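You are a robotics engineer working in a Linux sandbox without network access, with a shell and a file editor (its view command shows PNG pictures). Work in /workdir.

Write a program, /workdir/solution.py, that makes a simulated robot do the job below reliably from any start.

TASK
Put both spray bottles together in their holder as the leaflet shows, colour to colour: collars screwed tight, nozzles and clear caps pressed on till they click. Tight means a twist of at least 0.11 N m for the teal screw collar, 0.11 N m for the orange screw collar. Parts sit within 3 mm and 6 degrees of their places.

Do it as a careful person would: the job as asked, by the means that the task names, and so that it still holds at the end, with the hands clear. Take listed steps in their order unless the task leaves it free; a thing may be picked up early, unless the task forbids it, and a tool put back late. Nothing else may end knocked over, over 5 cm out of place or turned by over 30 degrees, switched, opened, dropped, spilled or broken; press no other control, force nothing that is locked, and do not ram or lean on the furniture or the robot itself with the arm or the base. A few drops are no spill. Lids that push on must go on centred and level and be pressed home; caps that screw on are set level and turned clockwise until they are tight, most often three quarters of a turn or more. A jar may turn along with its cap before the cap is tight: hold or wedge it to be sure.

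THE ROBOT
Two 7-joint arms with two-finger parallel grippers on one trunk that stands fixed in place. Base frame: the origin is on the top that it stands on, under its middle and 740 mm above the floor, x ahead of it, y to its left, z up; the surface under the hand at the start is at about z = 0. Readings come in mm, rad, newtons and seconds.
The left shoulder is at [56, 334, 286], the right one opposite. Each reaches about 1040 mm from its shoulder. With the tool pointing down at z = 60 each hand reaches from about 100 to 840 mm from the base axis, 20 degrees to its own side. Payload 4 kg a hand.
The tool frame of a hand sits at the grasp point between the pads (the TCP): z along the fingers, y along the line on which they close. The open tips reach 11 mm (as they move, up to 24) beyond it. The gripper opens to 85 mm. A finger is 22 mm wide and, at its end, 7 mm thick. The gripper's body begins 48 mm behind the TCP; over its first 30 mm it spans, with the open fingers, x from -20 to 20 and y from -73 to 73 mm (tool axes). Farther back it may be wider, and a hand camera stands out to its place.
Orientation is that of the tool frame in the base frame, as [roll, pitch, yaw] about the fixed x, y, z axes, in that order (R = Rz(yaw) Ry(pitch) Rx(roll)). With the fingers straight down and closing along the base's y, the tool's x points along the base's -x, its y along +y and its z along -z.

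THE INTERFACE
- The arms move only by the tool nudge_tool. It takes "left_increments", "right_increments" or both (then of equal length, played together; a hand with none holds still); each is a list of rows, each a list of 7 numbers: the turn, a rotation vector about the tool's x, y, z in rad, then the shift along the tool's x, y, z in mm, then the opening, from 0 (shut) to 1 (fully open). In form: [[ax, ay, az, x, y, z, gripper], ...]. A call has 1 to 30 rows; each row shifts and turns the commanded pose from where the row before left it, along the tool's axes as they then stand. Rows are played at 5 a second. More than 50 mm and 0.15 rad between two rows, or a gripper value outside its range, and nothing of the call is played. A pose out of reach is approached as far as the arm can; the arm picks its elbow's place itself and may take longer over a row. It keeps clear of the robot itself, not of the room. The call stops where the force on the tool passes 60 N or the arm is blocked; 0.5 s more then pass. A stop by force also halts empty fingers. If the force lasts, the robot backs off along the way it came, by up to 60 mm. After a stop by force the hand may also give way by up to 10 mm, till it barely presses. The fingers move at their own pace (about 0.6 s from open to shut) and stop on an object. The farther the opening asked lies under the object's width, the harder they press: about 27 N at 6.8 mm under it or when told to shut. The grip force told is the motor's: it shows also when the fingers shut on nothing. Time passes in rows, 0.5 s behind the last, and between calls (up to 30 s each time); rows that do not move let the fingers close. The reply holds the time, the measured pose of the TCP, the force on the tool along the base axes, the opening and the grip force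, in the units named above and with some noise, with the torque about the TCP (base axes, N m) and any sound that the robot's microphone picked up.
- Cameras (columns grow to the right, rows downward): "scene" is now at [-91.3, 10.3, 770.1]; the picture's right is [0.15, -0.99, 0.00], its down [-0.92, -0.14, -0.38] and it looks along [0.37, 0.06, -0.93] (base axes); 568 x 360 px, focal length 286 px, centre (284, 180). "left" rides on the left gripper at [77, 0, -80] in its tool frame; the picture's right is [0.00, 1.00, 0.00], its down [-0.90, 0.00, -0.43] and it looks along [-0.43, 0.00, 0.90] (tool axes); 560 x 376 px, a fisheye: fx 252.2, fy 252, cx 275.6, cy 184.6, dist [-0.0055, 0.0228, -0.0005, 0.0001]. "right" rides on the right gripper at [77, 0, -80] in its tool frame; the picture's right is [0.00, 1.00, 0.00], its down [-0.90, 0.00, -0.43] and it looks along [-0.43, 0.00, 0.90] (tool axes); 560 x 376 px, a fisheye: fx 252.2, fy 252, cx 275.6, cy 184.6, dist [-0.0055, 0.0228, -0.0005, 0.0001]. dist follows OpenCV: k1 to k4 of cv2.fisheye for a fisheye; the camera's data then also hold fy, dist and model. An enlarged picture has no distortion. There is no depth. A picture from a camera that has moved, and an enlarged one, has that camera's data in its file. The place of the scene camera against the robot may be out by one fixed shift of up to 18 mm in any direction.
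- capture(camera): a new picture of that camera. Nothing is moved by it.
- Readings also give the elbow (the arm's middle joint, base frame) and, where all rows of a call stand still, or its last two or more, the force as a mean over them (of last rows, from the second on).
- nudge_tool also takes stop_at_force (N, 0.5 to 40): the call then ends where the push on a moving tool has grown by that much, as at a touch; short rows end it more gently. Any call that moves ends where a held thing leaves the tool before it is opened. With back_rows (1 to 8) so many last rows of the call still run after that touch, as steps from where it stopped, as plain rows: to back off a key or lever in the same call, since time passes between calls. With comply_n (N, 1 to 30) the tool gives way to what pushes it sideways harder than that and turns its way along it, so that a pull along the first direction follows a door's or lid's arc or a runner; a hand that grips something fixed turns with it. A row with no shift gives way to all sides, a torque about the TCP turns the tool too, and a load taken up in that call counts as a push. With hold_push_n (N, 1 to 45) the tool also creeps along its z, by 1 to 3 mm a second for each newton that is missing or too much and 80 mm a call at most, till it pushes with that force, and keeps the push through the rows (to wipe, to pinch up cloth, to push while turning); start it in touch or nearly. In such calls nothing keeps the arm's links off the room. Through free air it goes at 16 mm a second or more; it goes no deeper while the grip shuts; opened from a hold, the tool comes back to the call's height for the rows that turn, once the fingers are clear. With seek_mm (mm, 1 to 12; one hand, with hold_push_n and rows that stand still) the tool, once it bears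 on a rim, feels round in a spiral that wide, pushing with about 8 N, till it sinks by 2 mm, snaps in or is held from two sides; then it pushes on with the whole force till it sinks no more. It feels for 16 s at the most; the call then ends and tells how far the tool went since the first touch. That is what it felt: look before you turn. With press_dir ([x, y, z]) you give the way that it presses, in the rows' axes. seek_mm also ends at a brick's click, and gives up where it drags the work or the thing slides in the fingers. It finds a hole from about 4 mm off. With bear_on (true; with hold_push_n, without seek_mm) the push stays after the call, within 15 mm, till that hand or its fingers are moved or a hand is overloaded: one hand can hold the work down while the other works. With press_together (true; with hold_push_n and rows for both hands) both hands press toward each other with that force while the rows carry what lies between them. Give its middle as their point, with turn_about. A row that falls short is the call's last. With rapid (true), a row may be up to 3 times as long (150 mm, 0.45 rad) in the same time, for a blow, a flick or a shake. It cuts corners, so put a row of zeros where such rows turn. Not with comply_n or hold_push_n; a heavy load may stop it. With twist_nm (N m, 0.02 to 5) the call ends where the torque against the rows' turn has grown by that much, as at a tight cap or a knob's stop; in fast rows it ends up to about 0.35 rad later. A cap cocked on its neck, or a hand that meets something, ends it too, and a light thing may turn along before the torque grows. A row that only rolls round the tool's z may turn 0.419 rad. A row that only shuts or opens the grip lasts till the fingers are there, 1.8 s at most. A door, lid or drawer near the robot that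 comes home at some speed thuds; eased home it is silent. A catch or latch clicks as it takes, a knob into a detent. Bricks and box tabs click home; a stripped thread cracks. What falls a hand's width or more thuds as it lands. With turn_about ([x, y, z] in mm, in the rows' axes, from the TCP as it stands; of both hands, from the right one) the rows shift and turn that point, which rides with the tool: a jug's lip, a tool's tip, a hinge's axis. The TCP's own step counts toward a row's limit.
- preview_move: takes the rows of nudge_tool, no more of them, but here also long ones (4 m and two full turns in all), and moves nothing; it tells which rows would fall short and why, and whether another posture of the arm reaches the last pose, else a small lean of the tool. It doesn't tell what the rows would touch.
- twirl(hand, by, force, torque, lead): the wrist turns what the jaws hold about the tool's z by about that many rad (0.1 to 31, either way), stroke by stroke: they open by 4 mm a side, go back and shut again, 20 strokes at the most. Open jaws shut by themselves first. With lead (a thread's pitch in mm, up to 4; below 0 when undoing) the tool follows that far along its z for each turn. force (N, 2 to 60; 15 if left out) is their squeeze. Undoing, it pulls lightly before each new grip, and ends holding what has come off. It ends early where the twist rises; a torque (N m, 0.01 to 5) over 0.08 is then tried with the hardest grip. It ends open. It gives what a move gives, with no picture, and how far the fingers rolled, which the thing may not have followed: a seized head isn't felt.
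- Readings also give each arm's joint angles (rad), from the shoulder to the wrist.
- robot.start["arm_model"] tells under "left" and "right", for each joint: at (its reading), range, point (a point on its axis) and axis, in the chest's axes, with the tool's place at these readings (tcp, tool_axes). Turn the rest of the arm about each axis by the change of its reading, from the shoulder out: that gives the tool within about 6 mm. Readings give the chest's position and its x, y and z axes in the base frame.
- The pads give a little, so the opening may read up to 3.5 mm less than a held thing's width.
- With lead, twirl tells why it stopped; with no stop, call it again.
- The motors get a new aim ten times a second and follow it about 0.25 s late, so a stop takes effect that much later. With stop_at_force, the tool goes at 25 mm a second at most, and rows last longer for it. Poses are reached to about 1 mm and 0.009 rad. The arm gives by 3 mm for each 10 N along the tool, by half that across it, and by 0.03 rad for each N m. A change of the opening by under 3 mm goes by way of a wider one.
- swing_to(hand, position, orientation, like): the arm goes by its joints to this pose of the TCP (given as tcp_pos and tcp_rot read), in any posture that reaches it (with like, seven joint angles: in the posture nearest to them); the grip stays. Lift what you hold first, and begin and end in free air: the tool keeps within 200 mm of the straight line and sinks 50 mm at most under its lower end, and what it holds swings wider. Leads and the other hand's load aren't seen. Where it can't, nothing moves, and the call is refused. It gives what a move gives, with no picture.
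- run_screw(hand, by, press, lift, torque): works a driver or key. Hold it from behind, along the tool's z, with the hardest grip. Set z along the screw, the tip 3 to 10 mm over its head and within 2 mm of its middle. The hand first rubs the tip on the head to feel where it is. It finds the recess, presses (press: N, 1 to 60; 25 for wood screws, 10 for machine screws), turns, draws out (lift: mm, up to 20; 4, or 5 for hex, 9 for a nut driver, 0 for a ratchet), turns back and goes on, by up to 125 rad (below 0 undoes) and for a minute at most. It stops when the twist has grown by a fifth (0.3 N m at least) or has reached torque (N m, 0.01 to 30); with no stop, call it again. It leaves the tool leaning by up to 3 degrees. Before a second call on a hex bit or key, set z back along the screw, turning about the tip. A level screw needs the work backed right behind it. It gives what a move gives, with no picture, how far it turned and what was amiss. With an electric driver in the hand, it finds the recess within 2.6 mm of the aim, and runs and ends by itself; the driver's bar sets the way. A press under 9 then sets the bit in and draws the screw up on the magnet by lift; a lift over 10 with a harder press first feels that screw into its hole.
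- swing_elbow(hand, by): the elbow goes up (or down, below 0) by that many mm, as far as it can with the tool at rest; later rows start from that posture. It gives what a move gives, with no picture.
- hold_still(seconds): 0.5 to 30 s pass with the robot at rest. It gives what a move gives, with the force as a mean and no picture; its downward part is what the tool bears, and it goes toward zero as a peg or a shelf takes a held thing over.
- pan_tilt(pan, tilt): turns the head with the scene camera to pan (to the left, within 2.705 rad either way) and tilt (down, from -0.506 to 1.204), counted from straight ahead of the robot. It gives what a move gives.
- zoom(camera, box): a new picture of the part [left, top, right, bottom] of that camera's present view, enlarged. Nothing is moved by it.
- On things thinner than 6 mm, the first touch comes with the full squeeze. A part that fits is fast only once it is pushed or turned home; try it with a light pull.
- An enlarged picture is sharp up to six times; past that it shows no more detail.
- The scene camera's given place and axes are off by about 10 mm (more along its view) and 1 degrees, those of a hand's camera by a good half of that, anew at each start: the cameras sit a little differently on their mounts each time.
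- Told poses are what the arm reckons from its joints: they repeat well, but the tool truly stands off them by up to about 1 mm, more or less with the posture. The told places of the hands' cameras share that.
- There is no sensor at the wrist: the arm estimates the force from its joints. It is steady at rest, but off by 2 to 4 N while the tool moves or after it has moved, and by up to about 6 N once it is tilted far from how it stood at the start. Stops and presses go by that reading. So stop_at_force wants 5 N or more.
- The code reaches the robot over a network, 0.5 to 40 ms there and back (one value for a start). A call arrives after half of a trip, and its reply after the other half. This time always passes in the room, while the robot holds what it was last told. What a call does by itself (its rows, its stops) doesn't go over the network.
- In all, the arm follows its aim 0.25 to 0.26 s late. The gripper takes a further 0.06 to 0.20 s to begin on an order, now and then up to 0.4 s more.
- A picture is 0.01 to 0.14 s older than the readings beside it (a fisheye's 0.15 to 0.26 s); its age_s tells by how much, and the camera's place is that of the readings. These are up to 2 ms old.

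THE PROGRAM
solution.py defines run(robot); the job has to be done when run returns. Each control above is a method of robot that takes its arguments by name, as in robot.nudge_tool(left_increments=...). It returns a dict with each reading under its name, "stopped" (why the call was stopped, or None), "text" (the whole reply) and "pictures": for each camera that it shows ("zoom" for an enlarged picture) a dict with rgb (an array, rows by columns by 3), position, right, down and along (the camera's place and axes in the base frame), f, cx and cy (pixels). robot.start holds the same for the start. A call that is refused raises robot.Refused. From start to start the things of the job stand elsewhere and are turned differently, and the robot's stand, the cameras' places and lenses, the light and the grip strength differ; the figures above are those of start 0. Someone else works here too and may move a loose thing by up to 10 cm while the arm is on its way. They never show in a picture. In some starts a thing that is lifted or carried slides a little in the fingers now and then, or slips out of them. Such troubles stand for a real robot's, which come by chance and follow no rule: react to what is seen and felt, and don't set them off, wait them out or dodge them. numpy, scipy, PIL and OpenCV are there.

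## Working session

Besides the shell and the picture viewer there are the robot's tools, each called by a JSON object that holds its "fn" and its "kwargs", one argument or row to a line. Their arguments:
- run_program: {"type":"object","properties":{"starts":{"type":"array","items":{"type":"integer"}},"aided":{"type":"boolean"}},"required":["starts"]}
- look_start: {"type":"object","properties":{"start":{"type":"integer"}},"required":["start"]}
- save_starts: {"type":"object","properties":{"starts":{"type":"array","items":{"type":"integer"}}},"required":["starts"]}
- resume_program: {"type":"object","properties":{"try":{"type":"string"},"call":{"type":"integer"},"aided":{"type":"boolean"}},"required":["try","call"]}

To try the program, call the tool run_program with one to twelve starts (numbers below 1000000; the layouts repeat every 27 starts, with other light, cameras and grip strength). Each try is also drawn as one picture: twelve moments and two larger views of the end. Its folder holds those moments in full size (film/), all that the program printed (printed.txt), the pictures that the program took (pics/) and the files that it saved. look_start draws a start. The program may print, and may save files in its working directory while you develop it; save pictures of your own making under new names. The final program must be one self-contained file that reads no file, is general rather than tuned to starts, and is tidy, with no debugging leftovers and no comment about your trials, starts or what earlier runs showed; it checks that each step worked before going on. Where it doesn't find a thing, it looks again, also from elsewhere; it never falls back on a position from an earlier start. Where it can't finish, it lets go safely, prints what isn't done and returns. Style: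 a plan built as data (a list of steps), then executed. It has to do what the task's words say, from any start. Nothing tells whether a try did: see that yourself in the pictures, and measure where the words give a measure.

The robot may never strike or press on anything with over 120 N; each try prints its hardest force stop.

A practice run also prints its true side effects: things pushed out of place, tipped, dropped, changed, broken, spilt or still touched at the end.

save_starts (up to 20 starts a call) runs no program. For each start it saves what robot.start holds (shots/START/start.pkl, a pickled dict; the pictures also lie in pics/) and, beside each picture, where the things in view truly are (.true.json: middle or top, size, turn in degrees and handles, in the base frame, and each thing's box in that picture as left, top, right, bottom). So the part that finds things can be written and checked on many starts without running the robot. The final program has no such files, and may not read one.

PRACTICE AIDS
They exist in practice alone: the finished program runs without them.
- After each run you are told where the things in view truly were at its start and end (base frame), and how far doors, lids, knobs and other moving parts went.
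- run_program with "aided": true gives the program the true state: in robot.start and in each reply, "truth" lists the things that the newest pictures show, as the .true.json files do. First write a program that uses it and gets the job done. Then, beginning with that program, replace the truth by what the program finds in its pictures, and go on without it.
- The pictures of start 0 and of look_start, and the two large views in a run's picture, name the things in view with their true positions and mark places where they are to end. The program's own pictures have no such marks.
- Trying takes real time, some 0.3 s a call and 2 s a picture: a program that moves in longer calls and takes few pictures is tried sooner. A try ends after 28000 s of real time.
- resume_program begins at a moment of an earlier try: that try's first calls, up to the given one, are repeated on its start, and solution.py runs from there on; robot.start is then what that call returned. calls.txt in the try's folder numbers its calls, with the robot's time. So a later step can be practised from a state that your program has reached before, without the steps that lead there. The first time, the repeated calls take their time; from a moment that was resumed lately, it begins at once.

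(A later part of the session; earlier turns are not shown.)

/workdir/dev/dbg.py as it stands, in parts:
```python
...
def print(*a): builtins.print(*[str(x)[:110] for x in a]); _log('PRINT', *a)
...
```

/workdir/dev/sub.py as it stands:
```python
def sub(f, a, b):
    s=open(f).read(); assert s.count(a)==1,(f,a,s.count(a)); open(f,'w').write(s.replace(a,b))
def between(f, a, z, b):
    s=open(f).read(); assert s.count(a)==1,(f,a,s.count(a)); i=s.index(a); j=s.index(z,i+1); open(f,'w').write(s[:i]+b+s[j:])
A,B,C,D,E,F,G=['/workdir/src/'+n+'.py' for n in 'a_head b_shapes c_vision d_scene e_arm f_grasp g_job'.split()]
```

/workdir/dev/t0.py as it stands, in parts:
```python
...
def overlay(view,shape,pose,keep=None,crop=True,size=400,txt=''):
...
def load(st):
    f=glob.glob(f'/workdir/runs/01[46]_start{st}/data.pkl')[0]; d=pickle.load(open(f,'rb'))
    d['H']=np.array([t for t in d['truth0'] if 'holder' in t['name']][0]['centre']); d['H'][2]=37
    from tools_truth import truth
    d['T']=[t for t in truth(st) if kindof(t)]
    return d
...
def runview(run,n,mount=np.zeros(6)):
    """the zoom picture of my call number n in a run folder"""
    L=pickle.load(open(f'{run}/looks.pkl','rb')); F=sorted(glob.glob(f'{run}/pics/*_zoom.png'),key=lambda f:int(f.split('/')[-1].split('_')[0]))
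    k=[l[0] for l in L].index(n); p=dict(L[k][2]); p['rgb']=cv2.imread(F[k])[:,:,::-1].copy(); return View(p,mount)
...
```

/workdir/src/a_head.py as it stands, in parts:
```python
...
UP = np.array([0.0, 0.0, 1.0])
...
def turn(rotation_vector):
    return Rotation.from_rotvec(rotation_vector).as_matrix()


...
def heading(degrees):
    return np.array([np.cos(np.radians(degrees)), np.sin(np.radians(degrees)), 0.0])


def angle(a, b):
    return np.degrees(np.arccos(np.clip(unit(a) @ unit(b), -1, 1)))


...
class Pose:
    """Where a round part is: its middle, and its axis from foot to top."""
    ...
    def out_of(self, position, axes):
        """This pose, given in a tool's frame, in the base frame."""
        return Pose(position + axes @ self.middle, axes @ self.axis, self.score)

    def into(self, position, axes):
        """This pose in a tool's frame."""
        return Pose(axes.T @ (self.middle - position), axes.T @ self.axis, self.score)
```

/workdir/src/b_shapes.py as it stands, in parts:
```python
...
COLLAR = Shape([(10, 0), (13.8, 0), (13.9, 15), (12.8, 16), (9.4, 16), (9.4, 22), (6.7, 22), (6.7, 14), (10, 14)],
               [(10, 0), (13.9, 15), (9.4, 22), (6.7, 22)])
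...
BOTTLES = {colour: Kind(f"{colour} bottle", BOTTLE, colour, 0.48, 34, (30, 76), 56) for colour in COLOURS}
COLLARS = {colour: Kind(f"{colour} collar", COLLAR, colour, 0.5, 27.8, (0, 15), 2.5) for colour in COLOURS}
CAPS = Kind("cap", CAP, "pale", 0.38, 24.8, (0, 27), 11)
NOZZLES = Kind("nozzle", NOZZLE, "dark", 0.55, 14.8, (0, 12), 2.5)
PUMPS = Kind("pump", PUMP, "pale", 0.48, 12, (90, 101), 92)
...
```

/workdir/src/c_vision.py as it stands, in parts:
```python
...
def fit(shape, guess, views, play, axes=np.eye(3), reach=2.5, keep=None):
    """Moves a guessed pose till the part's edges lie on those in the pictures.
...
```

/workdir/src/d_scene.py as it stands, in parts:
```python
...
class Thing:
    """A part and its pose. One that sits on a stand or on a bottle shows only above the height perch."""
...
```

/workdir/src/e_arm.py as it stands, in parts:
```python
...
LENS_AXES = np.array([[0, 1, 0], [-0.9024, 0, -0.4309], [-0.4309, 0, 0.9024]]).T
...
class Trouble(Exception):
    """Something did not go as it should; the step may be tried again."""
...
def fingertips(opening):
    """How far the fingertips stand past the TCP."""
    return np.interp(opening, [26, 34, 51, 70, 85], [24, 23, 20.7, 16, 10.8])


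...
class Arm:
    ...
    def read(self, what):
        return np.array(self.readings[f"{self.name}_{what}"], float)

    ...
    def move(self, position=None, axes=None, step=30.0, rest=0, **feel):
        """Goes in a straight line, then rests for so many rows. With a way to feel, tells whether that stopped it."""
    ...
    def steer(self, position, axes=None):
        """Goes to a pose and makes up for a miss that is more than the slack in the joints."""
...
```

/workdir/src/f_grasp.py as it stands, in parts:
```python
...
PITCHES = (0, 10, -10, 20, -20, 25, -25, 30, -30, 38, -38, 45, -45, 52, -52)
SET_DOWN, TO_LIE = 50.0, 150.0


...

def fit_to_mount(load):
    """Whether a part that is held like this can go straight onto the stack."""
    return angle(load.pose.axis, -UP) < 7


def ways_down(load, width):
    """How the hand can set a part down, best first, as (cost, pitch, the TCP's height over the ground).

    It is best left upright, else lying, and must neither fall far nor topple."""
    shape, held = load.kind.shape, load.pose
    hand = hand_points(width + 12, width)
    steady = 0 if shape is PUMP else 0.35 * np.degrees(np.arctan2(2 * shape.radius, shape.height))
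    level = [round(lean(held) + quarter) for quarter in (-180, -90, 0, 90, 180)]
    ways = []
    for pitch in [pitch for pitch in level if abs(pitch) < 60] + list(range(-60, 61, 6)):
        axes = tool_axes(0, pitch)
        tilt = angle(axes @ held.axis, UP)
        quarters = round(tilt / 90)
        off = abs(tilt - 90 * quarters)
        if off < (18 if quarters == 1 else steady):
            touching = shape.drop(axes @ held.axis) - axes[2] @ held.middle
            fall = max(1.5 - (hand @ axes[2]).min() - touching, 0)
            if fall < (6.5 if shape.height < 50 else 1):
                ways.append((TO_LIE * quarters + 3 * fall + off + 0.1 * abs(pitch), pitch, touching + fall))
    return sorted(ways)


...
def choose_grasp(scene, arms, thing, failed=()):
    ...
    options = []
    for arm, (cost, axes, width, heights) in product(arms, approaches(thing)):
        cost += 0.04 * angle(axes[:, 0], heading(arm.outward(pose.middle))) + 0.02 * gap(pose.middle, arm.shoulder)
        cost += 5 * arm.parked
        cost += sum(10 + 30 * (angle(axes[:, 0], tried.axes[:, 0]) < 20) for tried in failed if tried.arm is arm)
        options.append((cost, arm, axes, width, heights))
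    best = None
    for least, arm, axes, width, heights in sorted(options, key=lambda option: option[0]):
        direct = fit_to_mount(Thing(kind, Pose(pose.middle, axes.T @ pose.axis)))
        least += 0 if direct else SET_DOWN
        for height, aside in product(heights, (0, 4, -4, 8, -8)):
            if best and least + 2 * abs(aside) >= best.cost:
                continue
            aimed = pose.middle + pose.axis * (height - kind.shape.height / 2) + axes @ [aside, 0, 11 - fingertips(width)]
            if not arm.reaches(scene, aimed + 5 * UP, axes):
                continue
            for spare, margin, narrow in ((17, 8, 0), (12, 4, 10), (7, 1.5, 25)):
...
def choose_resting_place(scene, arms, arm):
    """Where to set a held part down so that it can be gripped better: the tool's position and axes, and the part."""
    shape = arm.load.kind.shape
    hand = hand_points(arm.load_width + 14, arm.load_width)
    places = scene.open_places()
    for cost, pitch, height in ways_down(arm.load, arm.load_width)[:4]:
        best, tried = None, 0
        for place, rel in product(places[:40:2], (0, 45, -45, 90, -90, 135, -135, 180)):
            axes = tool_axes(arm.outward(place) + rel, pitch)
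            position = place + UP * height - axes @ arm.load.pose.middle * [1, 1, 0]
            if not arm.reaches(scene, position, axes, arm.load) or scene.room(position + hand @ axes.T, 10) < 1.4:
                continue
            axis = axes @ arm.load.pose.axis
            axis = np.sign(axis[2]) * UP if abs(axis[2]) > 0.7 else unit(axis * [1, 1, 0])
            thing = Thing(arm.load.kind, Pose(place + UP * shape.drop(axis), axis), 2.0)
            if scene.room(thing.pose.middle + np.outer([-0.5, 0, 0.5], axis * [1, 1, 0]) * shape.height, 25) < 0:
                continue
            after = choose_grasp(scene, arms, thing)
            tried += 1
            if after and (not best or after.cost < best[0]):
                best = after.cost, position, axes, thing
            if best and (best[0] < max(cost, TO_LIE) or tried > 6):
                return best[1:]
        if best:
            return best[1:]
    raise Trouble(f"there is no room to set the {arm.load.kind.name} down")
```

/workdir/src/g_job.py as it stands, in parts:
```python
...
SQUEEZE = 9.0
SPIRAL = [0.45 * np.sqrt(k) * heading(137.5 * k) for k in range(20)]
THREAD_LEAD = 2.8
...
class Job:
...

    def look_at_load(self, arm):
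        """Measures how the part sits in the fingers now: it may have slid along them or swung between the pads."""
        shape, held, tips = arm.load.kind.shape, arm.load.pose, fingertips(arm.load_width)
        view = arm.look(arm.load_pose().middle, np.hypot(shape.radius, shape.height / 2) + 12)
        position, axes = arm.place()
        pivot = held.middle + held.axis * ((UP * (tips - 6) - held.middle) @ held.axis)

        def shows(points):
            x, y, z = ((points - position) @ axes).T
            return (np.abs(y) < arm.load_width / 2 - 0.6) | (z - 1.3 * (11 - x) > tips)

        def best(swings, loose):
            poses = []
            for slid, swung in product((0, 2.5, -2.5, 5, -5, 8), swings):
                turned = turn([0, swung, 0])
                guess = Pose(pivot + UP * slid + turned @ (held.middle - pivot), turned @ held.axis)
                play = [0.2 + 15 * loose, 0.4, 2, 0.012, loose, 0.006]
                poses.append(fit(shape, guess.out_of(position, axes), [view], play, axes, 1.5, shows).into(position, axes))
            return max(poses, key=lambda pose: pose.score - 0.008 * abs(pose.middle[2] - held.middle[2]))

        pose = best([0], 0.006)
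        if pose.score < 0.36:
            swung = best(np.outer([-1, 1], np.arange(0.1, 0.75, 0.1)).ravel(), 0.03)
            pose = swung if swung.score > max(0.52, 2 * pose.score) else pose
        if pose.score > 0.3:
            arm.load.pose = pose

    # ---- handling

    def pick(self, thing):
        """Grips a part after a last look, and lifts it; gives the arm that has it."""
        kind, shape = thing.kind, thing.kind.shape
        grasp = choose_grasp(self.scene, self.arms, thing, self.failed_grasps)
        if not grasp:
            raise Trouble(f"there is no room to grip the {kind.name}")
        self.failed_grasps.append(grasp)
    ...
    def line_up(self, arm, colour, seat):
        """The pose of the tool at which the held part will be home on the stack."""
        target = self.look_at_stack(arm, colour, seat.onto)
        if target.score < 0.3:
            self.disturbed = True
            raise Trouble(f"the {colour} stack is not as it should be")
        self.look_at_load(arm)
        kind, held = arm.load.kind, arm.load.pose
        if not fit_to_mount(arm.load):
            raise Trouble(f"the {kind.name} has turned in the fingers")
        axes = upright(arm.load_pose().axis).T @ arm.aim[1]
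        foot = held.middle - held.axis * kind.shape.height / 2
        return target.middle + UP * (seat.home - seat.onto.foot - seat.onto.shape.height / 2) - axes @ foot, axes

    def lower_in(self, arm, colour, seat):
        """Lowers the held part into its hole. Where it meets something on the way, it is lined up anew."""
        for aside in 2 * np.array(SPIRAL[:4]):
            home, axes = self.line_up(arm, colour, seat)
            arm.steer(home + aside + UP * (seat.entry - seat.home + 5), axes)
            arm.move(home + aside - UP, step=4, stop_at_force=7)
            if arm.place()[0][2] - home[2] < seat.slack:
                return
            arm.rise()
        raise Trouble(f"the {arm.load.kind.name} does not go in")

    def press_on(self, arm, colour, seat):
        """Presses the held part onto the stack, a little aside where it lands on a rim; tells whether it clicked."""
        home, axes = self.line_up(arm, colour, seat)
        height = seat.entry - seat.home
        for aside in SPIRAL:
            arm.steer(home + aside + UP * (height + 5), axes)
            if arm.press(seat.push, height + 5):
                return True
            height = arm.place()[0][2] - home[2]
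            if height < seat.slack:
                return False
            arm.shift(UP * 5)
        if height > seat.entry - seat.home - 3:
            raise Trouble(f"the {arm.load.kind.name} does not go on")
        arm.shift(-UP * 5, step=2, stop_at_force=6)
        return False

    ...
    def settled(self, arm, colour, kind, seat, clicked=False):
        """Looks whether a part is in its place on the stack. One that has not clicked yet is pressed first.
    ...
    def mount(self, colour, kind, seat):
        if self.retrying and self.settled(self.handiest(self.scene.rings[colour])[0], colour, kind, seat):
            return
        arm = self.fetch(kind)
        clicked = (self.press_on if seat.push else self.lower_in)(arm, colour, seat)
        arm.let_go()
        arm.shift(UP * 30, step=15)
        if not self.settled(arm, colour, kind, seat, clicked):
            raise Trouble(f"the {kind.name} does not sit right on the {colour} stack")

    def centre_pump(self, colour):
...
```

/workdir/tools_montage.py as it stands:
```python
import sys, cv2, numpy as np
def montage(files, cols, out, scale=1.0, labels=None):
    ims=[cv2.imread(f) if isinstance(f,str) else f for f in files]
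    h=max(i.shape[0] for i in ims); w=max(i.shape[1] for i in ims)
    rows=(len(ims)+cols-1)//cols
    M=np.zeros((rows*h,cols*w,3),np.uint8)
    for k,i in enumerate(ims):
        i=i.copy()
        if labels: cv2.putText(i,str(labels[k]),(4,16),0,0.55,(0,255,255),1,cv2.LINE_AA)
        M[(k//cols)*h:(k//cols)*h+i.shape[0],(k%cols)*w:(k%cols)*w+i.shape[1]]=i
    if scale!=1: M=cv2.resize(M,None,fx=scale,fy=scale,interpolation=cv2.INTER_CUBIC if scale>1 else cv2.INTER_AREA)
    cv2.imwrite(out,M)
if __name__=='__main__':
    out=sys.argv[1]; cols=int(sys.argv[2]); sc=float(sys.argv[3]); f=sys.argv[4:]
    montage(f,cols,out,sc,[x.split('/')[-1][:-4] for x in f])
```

```bash
cd /workdir && cat > tmp/lf2.py <<'E'
exec(open('dev/t0.py').read())
K={'bottle':BOTTLES['teal'],'pump':PUMPS,'collar':COLLARS['teal'],'nozzle':NOZZLES,'cap':CAPS}
O=pickle.load(open('tmp/loads.pkl','rb'))
for w in ('nozzle','collar','cap'):
  for o in O:
    if o['kind']!=w: continue
    held=Pose(*o['held'])
    if held.axis[2]>-0.99: continue
    v=runview(o['run'],o['n'],o['mount']); axes=v.told[1]@LENS_AXES.T; position=o['pos']; kind=K[w]; shape=kind.shape; W=kind.width; tips=fingertips(W)
    def shows(points):
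        x,y,z=((points-position)@axes).T
        return (np.abs(y)<W/2-0.6)|(z-1.3*(11-x)>tips)
    g=Pose(o['old'],held.axis)
    p=fit(shape,g.out_of(position,axes),[v],[4,0.6,6,0.012,0.006,0.006],axes,1.0,shows).into(position,axes)
    p=fit(shape,p.out_of(position,axes),[v],[4,0.6,6,0.012,0.006,0.006],axes,0.7,shows).into(position,axes)
    T=min(o['T'],key=lambda t:np.linalg.norm(t-position)) if o['T'] else np.zeros(3)
    print(o['run'][-2:],o['n'],w,'prior',held.middle,'old',o['old']-held.middle,'%.2f'%o['oldscore'],'loose',p.middle-held.middle,'%.2f'%p.score,'truth',(axes.T@(T-position)-held.middle).round(1))
E
python3 tmp/lf2.py
```

```text
77 566 nozzle prior [-0.22  0.   19.3 ] old [-0.04 -0.2   0.25] 0.88 loose [ 0.2  -0.26 -0.13] 0.87 truth [-0.5  0.4 -1.6]
77 601 nozzle prior [ 3.8   0.   20.11] old [ 0.14 -0.48  3.09] 0.74 loose [ 1.92 -0.84  0.41] 0.82 truth [ 1.2  0.2 -0.3]
77 973 nozzle prior [ 0.25  0.   19.8 ] old [-0.09 -0.64 -0.51] 0.83 loose [-0.29 -0.67 -0.2 ] 0.84 truth [-1.   0.6 -1.3]
81 528 nozzle prior [-0.06  0.   20.1 ] old [-0.09 -0.   -1.09] 0.81 loose [-0.78 -0.05 -0.33] 0.82 truth [ 1.8  0.4 -1.6]
81 589 nozzle prior [ 0.06  0.   20.1 ] old [-0.13  0.1  -0.94] 0.84 loose [-0.58  0.09 -0.42] 0.85 truth [-0.6 -0.  -1.4]
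84 489 nozzle prior [-0.13  0.   19.6 ] old [-0.11  0.47 -1.13] 0.76 loose [-1.23  0.78  0.18] 0.79 truth [ 0.1  0.2 -0.7]
84 524 nozzle prior [ 0.06  0.   19.5 ] old [-0.09  0.75 -2.42] 0.71 loose [-1.27  1.15 -1.04] 0.81 truth [-0.7  0.  -2.4]
85 461 nozzle prior [-0.32  0.   19.8 ] old [-0.13  0.51 -1.51] 0.78 loose [-1.41  0.76  0.08] 0.82 truth [-1.5 -0.1 -1.7]
85 551 nozzle prior [ 0.08  0.   19.7 ] old [-0.08  0.71 -2.15] 0.69 loose [-1.58  1.05 -0.31] 0.82 truth [-2.  -0.2 -1.2]
88 531 nozzle prior [-0.01  0.   19.4 ] old [ 0.   -0.94  0.11] 0.77 loose [-0.11 -1.17  0.21] 0.82 truth [-0.1 -0.  -0.8]
88 615 nozzle prior [-0.18  0.   19.9 ] old [-0.18  0.11 -1.17] 0.80 loose [-1.17  0.13  0.01] 0.82 truth [-1.3 -0.4 -0.6]
89 518 nozzle prior [ 0.02  0.   20.3 ] old [-0.13  0.2  -0.35] 0.81 loose [-0.81  0.29  0.53] 0.82 truth [-0.3 -0.  -0.3]
89 553 nozzle prior [-7.85  0.   19.8 ] old [-0.17 -0.07  0.62] 0.77 loose [-0.87 -0.04  1.42] 0.79 truth [-0.1 -0.1 -0.3]
90 465 nozzle prior [-0.06  0.   19.9 ] old [-0.11 -0.2  -0.78] 0.83 loose [-0.61 -0.18 -0.2 ] 0.83 truth [ 0.7 -0.  -1.3]
90 606 nozzle prior [ 0.16  0.   20.3 ] old [-0.12  0.3   0.09] 0.84 loose [-0.7   0.35  0.83] 0.84 truth [-1.5  0.6 -0.3]
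91 608 nozzle prior [ 0.41  0.   20.2 ] old [-0.15  0.3  -1.55] 0.79 loose [-1.14  0.38 -0.45] 0.81 truth [-1.2  0.5 -1.5]
91 644 nozzle prior [-0.23  0.   19.9 ] old [-0.13 -0.61 -0.84] 0.81 loose [-0.61 -0.72 -0.36] 0.84 truth [ 0.6 -0.2 -1.1]
92 525 nozzle prior [-0.14  0.   19.9 ] old [-0.1  -0.42 -0.25] 0.81 loose [-0.6  -0.47  0.31] 0.82 truth [-0.2 -0.  -0.9]
92 586 nozzle prior [ 0.17  0.   19.6 ] old [-0.21  0.03 -2.  ] 0.80 loose [-1.39 -0.03 -0.48] 0.84 truth [ 0.4  0.2 -1.5]
94 551 nozzle prior [-0.05  0.   20.1 ] old [-0.09 -0.3  -0.57] 0.78 loose [-0.56 -0.33  0.02] 0.79 truth [ 0.6  0.3 -1.4]
94 586 nozzle prior [-0.02  0.   20.  ] old [0. 0. 0.] 0.79 loose [ 1.46 -0.02 -0.19] 0.22 truth [  0.6  -0.2 -27.4]
94 668 nozzle prior [ 4.24  0.   23.  ] old [-0.08 -0.64  1.26] 0.77 loose [-0.25 -0.69  1.51] 0.78 truth [ 0.6  0.5 -0.3]
98 582 nozzle prior [ 0.21  0.   20.2 ] old [-0.03  0.88 -1.74] 0.67 loose [-0.87  1.32 -0.59] 0.79 truth [-0.1  0.2 -1.5]
98 617 nozzle prior [ 8.05  0.   20.09] old [-0.01  0.93  0.16] 0.65 loose [-0.75  1.36  1.36] 0.77 truth [-0.6  0.4 -0.2]
77 280 collar prior [ 0.05  0.   15.4 ] old [-0.03 -0.44 -0.45] 0.61 loose [ 0.31 -0.71 -0.88] 0.65 truth [-0.9  0.6 -0.9]
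77 386 collar prior [ 4.32  0.   16.1 ] old [0.04 0.09 2.34] 0.54 loose [ 1.99 -0.34 -0.47] 0.60 truth [ 1.7  0.7 -1.3]
77 428 collar prior [ 1.9   0.   18.99] old [-0.05 -0.55  1.57] 0.63 loose [ 0.24 -0.84  0.91] 0.68 truth [-0.2  0.5 -0.6]
81 316 collar prior [-0.19  0.   15.4 ] old [ 0.05 -0.01 -0.5 ] 0.60 loose [ 0.22 -0.   -0.72] 0.60 truth [ 0.1 -0.3 -0.9]
81 421 collar prior [-0.08  0.   15.6 ] old [-0.1   0.07 -0.89] 0.61 loose [-0.8   0.09 -0.23] 0.63 truth [ 1.6  0.3 -1.2]
84 274 collar prior [ 0.22  0.   15.4 ] old [-0.01  0.15 -0.42] 0.40 loose [-2.19  0.86  2.01] 0.59 truth [-0.7  0.2 -1. ]
84 381 collar prior [-0.1  0.  16. ] old [ 0.07  0.03 -0.16] 0.60 loose [ 0.48 -0.   -0.74] 0.61 truth [-0.5  1.2 -0.9]
85 249 collar prior [-0.07  0.   15.5 ] old [-0.03  0.2  -0.03] 0.38 loose [-1.03  1.02  0.57] 0.63 truth [-1.  -0.2 -0.7]
85 355 collar prior [-0.21  0.   15.6 ] old [-0.06  0.18 -0.35] 0.47 loose [-1.26  0.51  0.82] 0.57 truth [-1.2 -0.1 -1.6]
88 278 collar prior [ 0.04  0.   15.5 ] old [-0.04 -0.41 -0.22] 0.63 loose [-0.25 -0.47 -0.03] 0.64 truth [ 0.1 -0.1 -0.8]
88 385 collar prior [ 0.04  0.   15.3 ] old [-0.07  0.48 -0.68] 0.56 loose [-1.41  0.5   0.28] 0.61 truth [-1.5 -0.5 -0.5]
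89 299 collar prior [-0.12  0.   15.8 ] old [ 0.03  0.09 -0.71] 0.64 loose [ 0.16  0.13 -0.89] 0.64 truth [ 0.1 -0.6 -1.3]
89 405 collar prior [ 0.3  0.  15.7] old [-0.12  0.05 -1.19] 0.57 loose [-1.25  0.06 -0.08] 0.61 truth [-1.3 -0.6 -0.9]
90 248 collar prior [ 0.07  0.   15.1 ] old [-0.06 -0.   -0.44] 0.59 loose [-0.3  -0.02 -0.2 ] 0.59 truth [ 0.4 -0.6 -1.1]
90 356 collar prior [ 0.27  0.   15.2 ] old [-0.05 -0.17 -0.25] 0.60 loose [-0.32 -0.18 -0.01] 0.60 truth [ 0.2  0.2 -0.2]
91 249 collar prior [ 0.18  0.   15.2 ] old [-0.03 -0.11  0.07] 0.40 loose [-1.93 -0.53  2.54] 0.54 truth [ 0.8  0.4 -0.2]
91 355 collar prior [-0.11  0.   15.1 ] old [-0.12 -0.47 -3.19] 0.60 loose [-0.85 -0.47 -2.57] 0.62 truth [ 0.6  0.5 -3.3]
92 308 collar prior [-0.04  0.   15.6 ] old [-0.07  0.06 -1.02] 0.62 loose [-0.31  0.05 -0.81] 0.62 truth [ 1.5 -0.  -1.3]
92 413 collar prior [ 0.59  0.   15.2 ] old [-0.05  0.1  -1.81] 0.58 loose [-1.14  0.06 -0.58] 0.60 truth [ 0.8  0.5 -1.5]
94 308 collar prior [ 0.   0.  15.4] old [-0.07  0.11 -0.57] 0.44 loose [-2.17  0.65  1.78] 0.58 truth [-0.8 -0.  -0.8]
94 431 collar prior [ 0.16  0.   15.7 ] old [-0.03 -0.46 -0.65] 0.62 loose [-0.29 -0.52 -0.39] 0.62 truth [ 0.3 -0.4 -0.8]
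98 363 collar prior [-0.12  0.   15.1 ] old [0.02 0.33 0.42] 0.41 loose [0.26 0.49 0.43] 0.46 truth [ 1.   0.1 -0.8]
98 475 collar prior [ 0.09  0.   15.1 ] old [ 0.03  0.29 -2.56] 0.39 loose [-0.23  0.67 -2.01] 0.44 truth [-0.7  0.2 -1.1]
77 1037 cap prior [ 0.6  0.  19.7] old [-0.13 -0.16 -1.1 ] 0.61 loose [-0.47 -0.15 -0.73] 0.59 truth [-0.1  0.2 -1. ]
77 1073 cap prior [ 0.08  0.   20.  ] old [ 0.17 -0.65 -0.93] 0.69 loose [ 0.45 -0.7  -1.31] 0.70 truth [-0.5  0.7 -0.7]
81 625 cap prior [ 0.16  0.   20.3 ] old [-0.25 -0.21 -1.36] 0.70 loose [-0.7  -0.21 -0.82] 0.71 truth [ 0.5  0.7 -0.5]
81 661 cap prior [-0.44  0.   19.9 ] old [ 0.15  0.12 -0.66] 0.59 loose [ 0.3   0.13 -0.83] 0.59 truth [-0.4 -0.3 -0.8]
84 614 cap prior [-0.52  0.   20.1 ] old [-0.25  0.79 -1.84] 0.67 loose [-0.89  0.88 -1.03] 0.70 truth [-1.2 -0.  -1.2]
84 683 cap prior [-0.45  0.   19.5 ] old [-0.12  0.87 -1.05] 0.72 loose [-0.33  0.94 -0.82] 0.73 truth [-0.2  0.4 -0.5]
85 587 cap prior [ 0.23  0.   19.8 ] old [ 0.01 -0.25 -0.29] 0.61 loose [ 0.04 -0.26 -0.31] 0.61 truth [-0.9 -0.1  0.2]
85 631 cap prior [-0.11  0.   19.7 ] old [ 0.21 -0.14 -0.47] 0.55 loose [ 0.51 -0.14 -0.81] 0.56 truth [-0.4 -0.4 -1. ]
88 650 cap prior [ 0.28  0.   19.9 ] old [-0.02  0.47 -1.25] 0.64 loose [-0.06  0.46 -1.16] 0.64 truth [-0.6 -0.9 -0.9]
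88 686 cap prior [ 0.32  0.   19.69] old [-0.01 -0.82 -0.48] 0.72 loose [-0.09 -0.91 -0.46] 0.72 truth [-0.5 -0.4  0. ]
89 588 cap prior [ 0.14  0.   20.1 ] old [ 0.22  0.28 -0.23] 0.60 loose [ 0.45  0.31 -0.54] 0.61 truth [-0.3 -0.6 -0.5]
89 623 cap prior [ 0.44  0.   20.3 ] old [ 0.19 -0.1  -0.32] 0.57 loose [ 0.41 -0.07 -0.57] 0.58 truth [-0.  -0.7 -0.8]
90 679 cap prior [-0.03  0.   19.7 ] old [ 0.16  0.23 -0.25] 0.72 loose [ 0.37  0.24 -0.46] 0.72 truth [-0.4  0.7  0. ]
90 714 cap prior [ 0.55  0.   20.2 ] old [-0.17  0.42 -1.13] 0.72 loose [-0.4   0.44 -0.86] 0.72 truth [-1.   0.3 -0.9]
91 736 cap prior [ 0.21  0.   19.8 ] old [-0.19 -0.7  -0.51] 0.68 loose [-0.47 -0.74 -0.2 ] 0.69 truth [ 0.  -0.1 -0.2]
91 772 cap prior [ 0.24  0.   20.2 ] old [-0.06  0.56 -0.32] 0.62 loose [-0.08  0.6  -0.3 ] 0.62 truth [-0.9 -0.   0.2]
92 622 cap prior [-0.26  0.   19.79] old [ 0.23 -0.22 -0.47] 0.59 loose [ 0.56 -0.21 -0.85] 0.60 truth [-0.5  0.1 -0.8]
92 691 cap prior [-0.18  0.   20.2 ] old [-0.02  0.15 -1.37] 0.69 loose [ 0.01  0.19 -1.4 ] 0.69 truth [ 1.6 -0.4 -1.2]
94 704 cap prior [-0.05  0.   19.9 ] old [0.18 0.44 1.08] 0.54 loose [ 1.86  0.73 -0.77] 0.72 truth [ 1.2  0.2 -0.9]
94 740 cap prior [-0.  0. 20.] old [ 0.1  -0.28 -0.69] 0.53 loose [ 0.24 -0.31 -0.84] 0.53 truth [ 0.7 -0.  -0.9]
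98 712 cap prior [ 0.15  0.   20.1 ] old [0. 0. 0.] 0.63 loose [ 0.45 -0.04  0.43] 0.28 truth [-1.1  0.3 -1.1]
98 765 cap prior [-0.01  0.   20.  ] old [ 0.03  0.68 -0.13] 0.45 loose [ 0.86  1.42 -1.42] 0.70 truth [ 0.6  0.3 -0.9]
```

```bash
cd /workdir && cat > tmp/ed.py <<'E'
exec(open('dev/sub.py').read())
sub(F,'''def fit_to_mount(load):
    """Whether a part that is held like this can go straight onto the stack."""
    return angle(load.pose.axis, -UP) < 7


def ways_down(load, width):
    """How the hand can set a part down, best first, as (cost, pitch, the TCP's height over the ground).

    It is best left upright, else lying, and must neither fall far nor topple."""
''','''def fit_to_mount(load):
    """Whether a part that is held like this can go straight onto the stack: in line, and not sunk into the hand."""
    foot = load.pose.middle[2] + load.kind.shape.height / 2
    return angle(load.pose.axis, -UP) < 7 and foot > fingertips(load.kind.width) - 3


def ways_down(load, width, most=SMALL_FALL):
    """How the hand can set a part down, best first, as (cost, pitch, the TCP's height over the ground).

    It is best left upright, else lying. It must not topple, and a small part may fall so many mm at the most."""
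''')
sub(F,'''            if fall < (6.5 if shape.height < 50 else 1):
                ways.append((TO_LIE * quarters + 3 * fall + off + 0.1 * abs(pitch), pitch, touching + fall))
''','''            if fall < (most if shape.height < 50 else 1):
                cost = TO_LIE * quarters + 3 * fall + 10 * max(fall - SMALL_FALL, 0) + off + 0.1 * abs(pitch)
                ways.append((cost, pitch, touching + fall))
''')
sub(F,'SET_DOWN, TO_LIE = 50.0, 150.0\n','SET_DOWN, TO_LIE = 50.0, 150.0  # what it costs to set a part down first, and to leave it lying\nSMALL_FALL = 6.5\n')
sub(F,'direct = fit_to_mount(Thing(kind, Pose(pose.middle, axes.T @ pose.axis)))','direct = angle(pose.axis, -axes[:, 2]) < 7')
sub(F,'ways_down(arm.load, arm.load_width)[:4]','ways_down(arm.load, arm.load_width, 45)[:4]')
between(G,'    def look_at_load(self, arm):','    # ---- handling','''    def look_at_load(self, arm):
        """Measures how the part sits in the fingers now: it may have slid along them or swung between the pads."""
        shape, held, tips = arm.load.kind.shape, arm.load.pose, fingertips(arm.load_width)
        half = np.hypot(shape.radius, shape.height / 2) + 12
        view = arm.look(arm.load_pose().middle, half)
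        position, axes = arm.place()
        pivot = held.middle + held.axis * ((UP * (tips - 6) - held.middle) @ held.axis)

        def shows(points):
            x, y, z = ((points - position) @ axes).T
            return (np.abs(y) < arm.load_width / 2 - 0.6) | (z - 1.3 * (11 - x) > tips)

        def best(view, slides, swings, loose):
            poses = []
            for slid, swung in product(slides, swings):
                turned = turn([0, swung, 0])
                guess = Pose(pivot + UP * slid + turned @ (held.middle - pivot), turned @ held.axis)
                pose = fit(shape, guess.out_of(position, axes), [view], [0.7, 0.5, 2, 0.012, loose, 0.006], axes, 1.5, shows)
                poses.append(pose.into(position, axes))
            return max(poses, key=lambda pose: pose.score - 0.008 * abs(pose.middle[2] - held.middle[2]))

        near = (0, 2.5, -2.5, 5, -5, 8)
        pose = best(view, near, [0], 0.006)
        if pose.score < 0.36:
            swung = best(view, near, np.outer([-1, 1], np.arange(0.1, 0.75, 0.1)).ravel(), 0.03)
            view = arm.look(arm.load_pose().middle - 15 * axes[:, 2], half + 15)
            other = max(swung, best(view, np.arange(-35, -6, 2.5), [0], 0.006), key=lambda pose: pose.score)
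            pose = other if other.score > max(0.52, 2 * pose.score) else pose
        if pose.score > 0.3:
            arm.load.pose = pose

''')
sub(G,'raise Trouble(f"the {kind.name} has turned in the fingers")','raise Trouble(f"the {kind.name} has shifted in the fingers")')
sub(G,'''        for aside in SPIRAL:
            arm.steer(home + aside + UP * (height + 5), axes)''','''        for aside in SPIRAL:
            arm.steer(home + axes @ aside + UP * (height + 5), axes)''')
sub(G,'''            if height < seat.slack:
                return False
''','''            if height < seat.slack and not seat.clicks:
                return False
''')
sub(G,'''        for aside in 2 * np.array(SPIRAL[:4]):
            home, axes = self.line_up(arm, colour, seat)
            arm.steer(home + aside + UP * (seat.entry - seat.home + 5), axes)
            arm.move(home + aside - UP, step=4, stop_at_force=7)
''','''        for aside in 1.5 * SPIRAL[:4]:
            home, axes = self.line_up(arm, colour, seat)
            home += axes @ aside
            arm.steer(home + UP * (seat.entry - seat.home + 5), axes)
            arm.move(home - UP, step=4, stop_at_force=7)
''')
sub(G,'SPIRAL = [0.45 * np.sqrt(k) * heading(137.5 * k) for k in range(20)]','SPIRAL = np.array([np.sqrt(k) * heading(137.5 * k) * [0.7, 0.42, 0] for k in range(20)])  # in the tool\'s axes')
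sub(G,'''        if not self.settled(arm, colour, kind, seat, clicked):
''','''        if not self.settled(arm, colour, kind, seat, clicked):
            self.disturbed = True
''')
E
python3 tmp/ed.py && cat > tmp/lf3.py <<'E'
exec(open('dev/t0.py').read())
K={'bottle':BOTTLES['teal'],'pump':PUMPS,'collar':COLLARS['teal'],'nozzle':NOZZLES,'cap':CAPS}
O=pickle.load(open('tmp/loads.pkl','rb'))
class FA:
    def look(s,p,h): return s.v
    def place(s): return s.pl
    def load_pose(s): return s.load.pose.out_of(*s.pl)
for w in ('nozzle','collar','cap','bottle','pump'):
  for o in O:
    if o['kind']!=w: continue
    held=Pose(*o['held'])
    if held.axis[2]>-0.99: continue
    a=FA(); a.v=v=runview(o['run'],o['n'],o['mount']); axes=v.told[1]@LENS_AXES.T; position=o['pos']; a.pl=position,axes; a.load=Thing(K[w],held); a.load_width=K[w].width
    Job.look_at_load(None,a); p=a.load.pose
    T=min(o['T'],key=lambda t:np.linalg.norm(t-position)) if o['T'] else np.zeros(3)
    print(o['run'][-2:],o['n'],w,'old',o['old']-held.middle,'%.2f'%o['oldscore'],'new',p.middle-held.middle,'%.2f'%p.score,'t%.1f'%(180-p.tilt),'truth',(axes.T@(T-position)-held.middle).round(1),fit_to_mount(a.load))
E
python3 tmp/lf3.py > tmp/o.txt; cat tmp/o.txt | sed -E 's/ +/ /g' | awk '{print}' | grep -v " cap " | head -100; grep " cap " tmp/o.txt | sed -E 's/ +/ /g' | tail -5
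```

```text
77 566 nozzle old [-0.04 -0.2 0.25] 0.88 new [ 0.08 -0.23 0.05] 0.88 t0.1 truth [-0.5 0.4 -1.6] True
77 601 nozzle old [ 0.14 -0.48 3.09] 0.74 new [ 0.68 -0.61 2.29] 0.78 t0.1 truth [ 1.2 0.2 -0.3] True
77 973 nozzle old [-0.09 -0.64 -0.51] 0.83 new [-0.25 -0.64 -0.26] 0.84 t0.4 truth [-1. 0.6 -1.3] True
81 528 nozzle old [-0.09 -0. -1.09] 0.81 new [-0.38 -0.02 -0.77] 0.82 t0.3 truth [ 1.8 0.4 -1.6] True
81 589 nozzle old [-0.13 0.1 -0.94] 0.84 new [-0.38 0.09 -0.66] 0.85 t0.1 truth [-0.6 -0. -1.4] True
84 489 nozzle old [-0.11 0.47 -1.13] 0.76 new [-0.22 0.54 -1.02] 0.77 t0.1 truth [ 0.1 0.2 -0.7] True
84 524 nozzle old [-0.09 0.75 -2.42] 0.71 new [-0.49 0.92 -1.98] 0.74 t0.2 truth [-0.7 0. -2.4] True
85 461 nozzle old [-0.13 0.51 -1.51] 0.78 new [-0.69 0.64 -0.83] 0.79 t0.2 truth [-1.5 -0.1 -1.7] True
85 551 nozzle old [-0.08 0.71 -2.15] 0.69 new [-0.48 0.85 -1.7 ] 0.75 t0.1 truth [-2. -0.2 -1.2] True
88 531 nozzle old [ 0. -0.94 0.11] 0.77 new [-0.05 -1.05 0.13] 0.80 t0.1 truth [-0.1 -0. -0.8] True
88 615 nozzle old [-0.18 0.11 -1.17] 0.80 new [-0.67 0.15 -0.56] 0.82 t0.1 truth [-1.3 -0.4 -0.6] True
89 518 nozzle old [-0.13 0.2 -0.35] 0.81 new [-0.45 0.26 0.06] 0.81 t0.3 truth [-0.3 -0. -0.3] True
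89 553 nozzle old [-0.17 -0.07 0.62] 0.77 new [-0.41 -0.05 0.89] 0.78 t0.1 truth [-0.1 -0.1 -0.3] True
90 465 nozzle old [-0.11 -0.2 -0.78] 0.83 new [-0.35 -0.17 -0.51] 0.83 t0.1 truth [ 0.7 -0. -1.3] True
90 606 nozzle old [-0.12 0.3 0.09] 0.84 new [-0.51 0.32 0.61] 0.85 t0.3 truth [-1.5 0.6 -0.3] True
91 608 nozzle old [-0.15 0.3 -1.55] 0.79 new [-0.59 0.31 -1.06] 0.80 t0.1 truth [-1.2 0.5 -1.5] True
91 644 nozzle old [-0.13 -0.61 -0.84] 0.81 new [-0.43 -0.67 -0.56] 0.82 t0.1 truth [ 0.6 -0.2 -1.1] True
92 525 nozzle old [-0.1 -0.42 -0.25] 0.81 new [-0.33 -0.44 -0.02] 0.81 t0.3 truth [-0.2 -0. -0.9] True
92 586 nozzle old [-0.21 0.03 -2. ] 0.80 new [-0.81 -0. -1.24] 0.82 t0.3 truth [ 0.4 0.2 -1.5] True
94 551 nozzle old [-0.09 -0.3 -0.57] 0.78 new [-0.3 -0.31 -0.31] 0.79 t0.1 truth [ 0.6 0.3 -1.4] True
94 586 nozzle old [0. 0. 0.] 0.79 new [0. 0. 0.] 0.00 t0.0 truth [ 0.6 -0.2 -27.4] True
94 668 nozzle old [-0.08 -0.64 1.26] 0.77 new [-0.03 -0.65 1.2 ] 0.77 t0.1 truth [ 0.6 0.5 -0.3] True
98 582 nozzle old [-0.03 0.88 -1.74] 0.67 new [-0.42 1.01 -1.22] 0.72 t0.1 truth [-0.1 0.2 -1.5] True
98 617 nozzle old [-0.01 0.93 0.16] 0.65 new [-0.14 1.07 0.33] 0.69 t0.1 truth [-0.6 0.4 -0.2] True
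77 280 collar old [-0.03 -0.44 -0.45] 0.61 new [-0.06 -0.46 -0.39] 0.62 t0.3 truth [-0.9 0.6 -0.9] True
77 386 collar old [0.04 0.09 2.34] 0.54 new [0.14 0. 2.17] 0.54 t0.1 truth [ 1.7 0.7 -1.3] True
77 428 collar old [-0.05 -0.55 1.57] 0.63 new [ 0.28 -0.67 0.59] 0.65 t0.1 truth [-0.2 0.5 -0.6] True
81 316 collar old [ 0.05 -0.01 -0.5 ] 0.60 new [ 0.11 -0.01 -0.58] 0.60 t0.0 truth [ 0.1 -0.3 -0.9] True
81 421 collar old [-0.1 0.07 -0.89] 0.61 new [-0.44 0.08 -0.52] 0.62 t0.1 truth [ 1.6 0.3 -1.2] True
84 274 collar old [-0.01 0.15 -0.42] 0.40 new [-0.1 0.18 -0.37] 0.40 t0.1 truth [-0.7 0.2 -1. ] True
84 381 collar old [ 0.07 0.03 -0.16] 0.60 new [ 0.19 0.02 -0.34] 0.61 t0.1 truth [-0.5 1.2 -0.9] True
85 249 collar old [-0.03 0.2 -0.03] 0.38 new [-0.24 0.28 0.1 ] 0.41 t0.2 truth [-1. -0.2 -0.7] True
85 355 collar old [-0.06 0.18 -0.35] 0.47 new [-0.43 0.27 -0.04] 0.50 t0.1 truth [-1.2 -0.1 -1.6] True
88 278 collar old [-0.04 -0.41 -0.22] 0.63 new [-0.16 -0.44 -0.11] 0.63 t0.1 truth [ 0.1 -0.1 -0.8] True
88 385 collar old [-0.07 0.48 -0.68] 0.56 new [-0.35 0.51 -0.6 ] 0.58 t0.1 truth [-1.5 -0.5 -0.5] True
89 299 collar old [ 0.03 0.09 -0.71] 0.64 new [ 0.08 0.13 -0.78] 0.64 t0.1 truth [ 0.1 -0.6 -1.3] True
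89 405 collar old [-0.12 0.05 -1.19] 0.57 new [-0.52 0.06 -0.8 ] 0.60 t0.2 truth [-1.3 -0.6 -0.9] True
90 248 collar old [-0.06 -0. -0.44] 0.59 new [-0.21 -0.01 -0.29] 0.59 t0.1 truth [ 0.4 -0.6 -1.1] True
90 356 collar old [-0.05 -0.17 -0.25] 0.60 new [-0.16 -0.16 -0.15] 0.60 t0.0 truth [ 0.2 0.2 -0.2] True
91 249 collar old [-0.03 -0.11 0.07] 0.40 new [-0.13 -0.15 0.22] 0.41 t0.1 truth [ 0.8 0.4 -0.2] True
91 355 collar old [-0.12 -0.47 -3.19] 0.60 new [-0.46 -0.46 -2.88] 0.62 t0.1 truth [ 0.6 0.5 -3.3] True
92 308 collar old [-0.07 0.06 -1.02] 0.62 new [-0.25 0.06 -0.81] 0.62 t0.2 truth [ 1.5 -0. -1.3] True
92 413 collar old [-0.05 0.1 -1.81] 0.58 new [-0.31 0.11 -1.55] 0.59 t0.1 truth [ 0.8 0.5 -1.5] True
94 308 collar old [-0.07 0.11 -0.57] 0.44 new [-0.42 0.2 -0.2 ] 0.45 t0.2 truth [-0.8 -0. -0.8] True
94 431 collar old [-0.03 -0.46 -0.65] 0.62 new [-0.11 -0.48 -0.55] 0.63 t0.3 truth [ 0.3 -0.4 -0.8] True
98 363 collar old [0.02 0.33 0.42] 0.41 new [0.08 0.38 0.38] 0.43 t0.2 truth [ 1. 0.1 -0.8] True
98 475 collar old [ 0.03 0.29 -2.56] 0.39 new [-0.06 0.47 -2.43] 0.42 t0.1 truth [-0.7 0.2 -1.1] True
77 74 bottle old [-0.21 -0.28 -0.08] 0.63 new [-0.65 -0.31 0.43] 0.68 t0.4 truth [ 0.2 -0.2 0.5] True
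77 110 bottle old [-0.05 -0.41 0.42] 0.61 new [-0.18 -0.44 0.66] 0.64 t0.4 truth [-0.8 0.9 -0.1] True
81 130 bottle old [-0.21 -0.16 0.37] 0.69 new [-0.68 -0.12 0.92] 0.74 t0.4 truth [ 1.4 1. -0.7] True
81 165 bottle old [-0.19 0.03 0.28] 0.74 new [-0.55 0.09 0.65] 0.76 t0.3 truth [ 1.6 0.5 -0.2] True
81 176 bottle old [-0.19 0.08 -0.06] 0.71 new [-0.52 0.1 0.34] 0.75 t0.3 truth [ 1.6 0.7 -0.9] True
84 74 bottle old [ 0.1 -0.24 0.46] 0.73 new [ 0.16 -0.25 0.35] 0.72 t0.4 truth [-0.6 1.1 -0.9] True
84 110 bottle old [-0.08 0.2 -2.63] 0.51 new [-0.25 0.23 -2.47] 0.51 t0.1 truth [-0.9 0.1 -0.6] True
85 74 bottle old [ 0.07 -0.24 0.87] 0.76 new [ 0.17 -0.24 0.77] 0.76 t0.3 truth [0.2 0.5 0.1] True
85 109 bottle old [-0.1 -0.18 0.1 ] 0.72 new [-0.18 -0.22 0.21] 0.72 t0.3 truth [ 0. -0.2 -0.4] True
88 74 bottle old [-0.21 0.42 0.2 ] 0.70 new [-0.42 0.36 0.49] 0.73 t0.1 truth [ 0.1 -0.9 0.4] True
88 109 bottle old [-0.3 0.34 -0.41] 0.66 new [-0.65 0.32 -0.06] 0.70 t0.3 truth [-0.7 -0.6 -0.2] True
89 100 bottle old [-0.12 -0.25 2.64] 0.47 new [-0.37 -0.31 2.83] 0.51 t0.4 truth [0.3 0.3 0. ] True
89 160 bottle old [ 0.11 -0.18 -0.05] 0.52 new [ 0.37 -0.21 -0.35] 0.53 t0.3 truth [-0.1 0.1 0.5] True
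90 74 bottle old [-0.13 -0.28 0.1 ] 0.70 new [-0.4 -0.28 0.4 ] 0.72 t0.6 truth [ 0.7 -0.3 -0.2] True
90 109 bottle old [-0.2 -0.15 0.39] 0.65 new [-0.67 -0.13 0.85] 0.70 t0.3 truth [-0. -0.1 0.3] True
91 74 bottle old [-0.16 0.21 -4.27] 0.67 new [-0.42 0.21 -3.97] 0.71 t0.2 truth [-0.5 -0.3 -4.3] True
91 110 bottle old [-0.23 -0.23 -0.3 ] 0.55 new [-1.06 -0.33 0.4 ] 0.71 t0.7 truth [0.9 0.4 0. ] True
92 134 bottle old [-0.16 -0.08 -0.61] 0.60 new [-0.64 -0.2 -0.11] 0.70 t0.8 truth [ 1.2 -0.1 -0.4] True
92 169 bottle old [-0.28 0.04 0.12] 0.70 new [-0.66 0.06 0.66] 0.76 t0.1 truth [ 1.5 -0.3 -0.2] True
94 133 bottle old [-0.2 -0.24 -0.25] 0.65 new [-0.57 -0.3 0.22] 0.67 t0.1 truth [-0.3 -0.2 -0.4] True
94 169 bottle old [-0.17 0.24 -2.51] 0.48 new [-0.5 0.33 -2.12] 0.51 t0.2 truth [-1.7 -0.6 0.3] True
98 74 bottle old [-0.07 -0.4 0.26] 0.72 new [-0.16 -0.45 0.36] 0.72 t0.3 truth [ 2. -0. -0.4] True
98 135 bottle old [-0.09 0.12 -2.27] 0.43 new [-0.33 0.19 -2.01] 0.45 t0.4 truth [-0.4 -0.3 0.2] True
77 152 pump old [-0.06 -0.45 -0.48] 0.56 new [-0.21 -0.47 -0.24] 0.57 t0.3 truth [-1.3 0.3 -1.1] True
77 204 pump old [-0.01 -0.12 0.16] 0.53 new [-0. -0.14 0.16] 0.52 t0.1 truth [ 0.4 0.3 -0.8] True
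81 212 pump old [0.01 0.11 0.66] 0.56 new [0.03 0.17 0.6 ] 0.55 t0.2 truth [ 2.1 0.3 -0.6] True
81 266 pump old [0.03 0.09 0.8 ] 0.55 new [-0.06 -0.01 1.15] 0.57 t0.2 truth [-0. 0.2 -0.1] True
84 146 pump old [-0.02 0.2 0.25] 0.39 new [-0.1 0.55 0.31] 0.47 t0.0 truth [ 0.1 -0.1 -0. ] True
84 198 pump old [-0.03 -0.3 1.28] 0.50 new [-0.19 -0.34 1.44] 0.51 t0.3 truth [-0. -0.2 -0. ] True
85 146 pump old [-0.01 0.4 0.14] 0.42 new [-0.05 0.37 0.2 ] 0.46 t0.3 truth [-1. 0.3 -0. ] True
85 198 pump old [ 0. -0.19 0.01] 0.56 new [-0.04 -0.13 0.09] 0.57 t0.1 truth [ 0.1 0.1 -0.5] True
88 146 pump old [ 0.01 -0.4 -0.01] 0.54 new [-0.02 -0.48 0.01] 0.54 t0.5 truth [-0.3 -0.5 -0.3] True
88 198 pump old [-0.02 0.17 -0.47] 0.56 new [-0.1 0.04 -0.35] 0.57 t0.4 truth [-0.7 -0.8 -0.1] True
89 196 pump old [ 0.03 -0.57 0.77] 0.52 new [ 0.17 -0.58 0.69] 0.53 t0.1 truth [ 1.2 0.1 -0.8] True
89 248 pump old [-0.01 -0.09 -0.02] 0.54 new [-0.09 -0.12 0.01] 0.54 t0.1 truth [-0.4 0.3 -0.3] True
90 146 pump old [-0.04 0.17 -0.15] 0.51 new [-0.14 0.23 -0.02] 0.51 t0.3 truth [-0.6 0.5 -0.1] True
90 198 pump old [-0.03 -0.12 -0.16] 0.59 new [-0.14 -0.08 -0.07] 0.60 t0.3 truth [ 0.6 -0.2 -0.7] True
91 146 pump old [ 0.01 -0.39 0.53] 0.53 new [ 0.04 -0.43 0.43] 0.53 t0.3 truth [ 1.8 -0.2 -0.1] True
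91 198 pump old [-0.03 -0.03 -0.79] 0.54 new [-0.15 -0.02 -0.69] 0.53 t0.4 truth [-0.8 -0.2 -0.9] True
92 205 pump old [-0.01 0.26 0.27] 0.54 new [-0.03 -0.03 0.34] 0.48 t0.2 truth [1.9 0.2 0.1] True
92 257 pump old [ 0. -0.24 0.67] 0.49 new [ 0.03 -0.2 0.61] 0.50 t0.1 truth [ 0.2 -0.2 0.1] True
94 205 pump old [-0.02 0.32 -0.04] 0.41 new [-0.13 0.3 -0.01] 0.42 t0.2 truth [-0. 0.3 -0.5] True
94 257 pump old [0.02 0.01 0.59] 0.58 new [0.09 0. 0.49] 0.57 t0.5 truth [ 1. 0.2 -0.5] True
98 210 pump old [-0.03 -0.25 1.32] 0.59 new [-0.15 -0.22 1.46] 0.59 t0.3 truth [ 1.5 -0.4 0. ] True
98 312 pump old [ 0.02 -0.12 0.78] 0.52 new [ 0.06 -0.14 0.72] 0.52 t0.1 truth [ 2. -0.2 0.2] True
92 691 cap old [-0.02 0.15 -1.37] 0.69 new [-0.03 0.18 -1.34] 0.69 t0.3 truth [ 1.6 -0.4 -1.2] True
94 704 cap old [0.18 0.44 1.08] 0.54 new [ 1.39 0.66 -0.18] 0.70 t0.7 truth [ 1.2 0.2 -0.9] True
94 740 cap old [ 0.1 -0.28 -0.69] 0.53 new [ 0.13 -0.29 -0.71] 0.53 t0.2 truth [ 0.7 -0. -0.9] True
98 712 cap old [0. 0. 0.] 0.63 new [ 0.18 0.73 -2.09] 0.39 t0.1 truth [-1.1 0.3 -1.1] True
98 765 cap old [ 0.03 0.68 -0.13] 0.45 new [ 0.33 0.9 -0.6 ] 0.54 t0.6 truth [ 0.6 0.3 -0.9] True
```

```bash
cd /workdir && cat > tmp/lf4.py <<'E'
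exec(open('dev/t0.py').read())
O=pickle.load(open('tmp/loads.pkl','rb')); ims=[[],[]]
for r,n in (('84',274),('91',249),('94',308)):
    o=[o for o in O if o['run'][-2:]==r and o['n']==n][0]; held=Pose(*o['held']); shape=COLLAR; W=27.8; tips=fingertips(W)
    v=runview(o['run'],o['n'],o['mount']); axes=v.told[1]@LENS_AXES.T; position=o['pos']
    def shows(points):
        x,y,z=((points-position)@axes).T
        return (np.abs(y)<W/2-0.6)|(z-1.3*(11-x)>tips)
    g=Pose(o['old'],held.axis)
    p=fit(shape,g.out_of(position,axes),[v],[4,0.6,6,0.012,0.006,0.006],axes,1.0,shows)
    p=fit(shape,p,[v],[4,0.6,6,0.012,0.006,0.006],axes,0.7,shows)
    ims[0].append(overlay(v,shape,g.out_of(position,axes),shows,size=430,txt='tight')); ims[1].append(overlay(v,shape,p,shows,size=430,txt='loose'))
cv2.imwrite('tmp/m.png',np.vstack([np.hstack(i) for i in ims]))
E
python3 tmp/lf4.py
```

```text
(no output)
```

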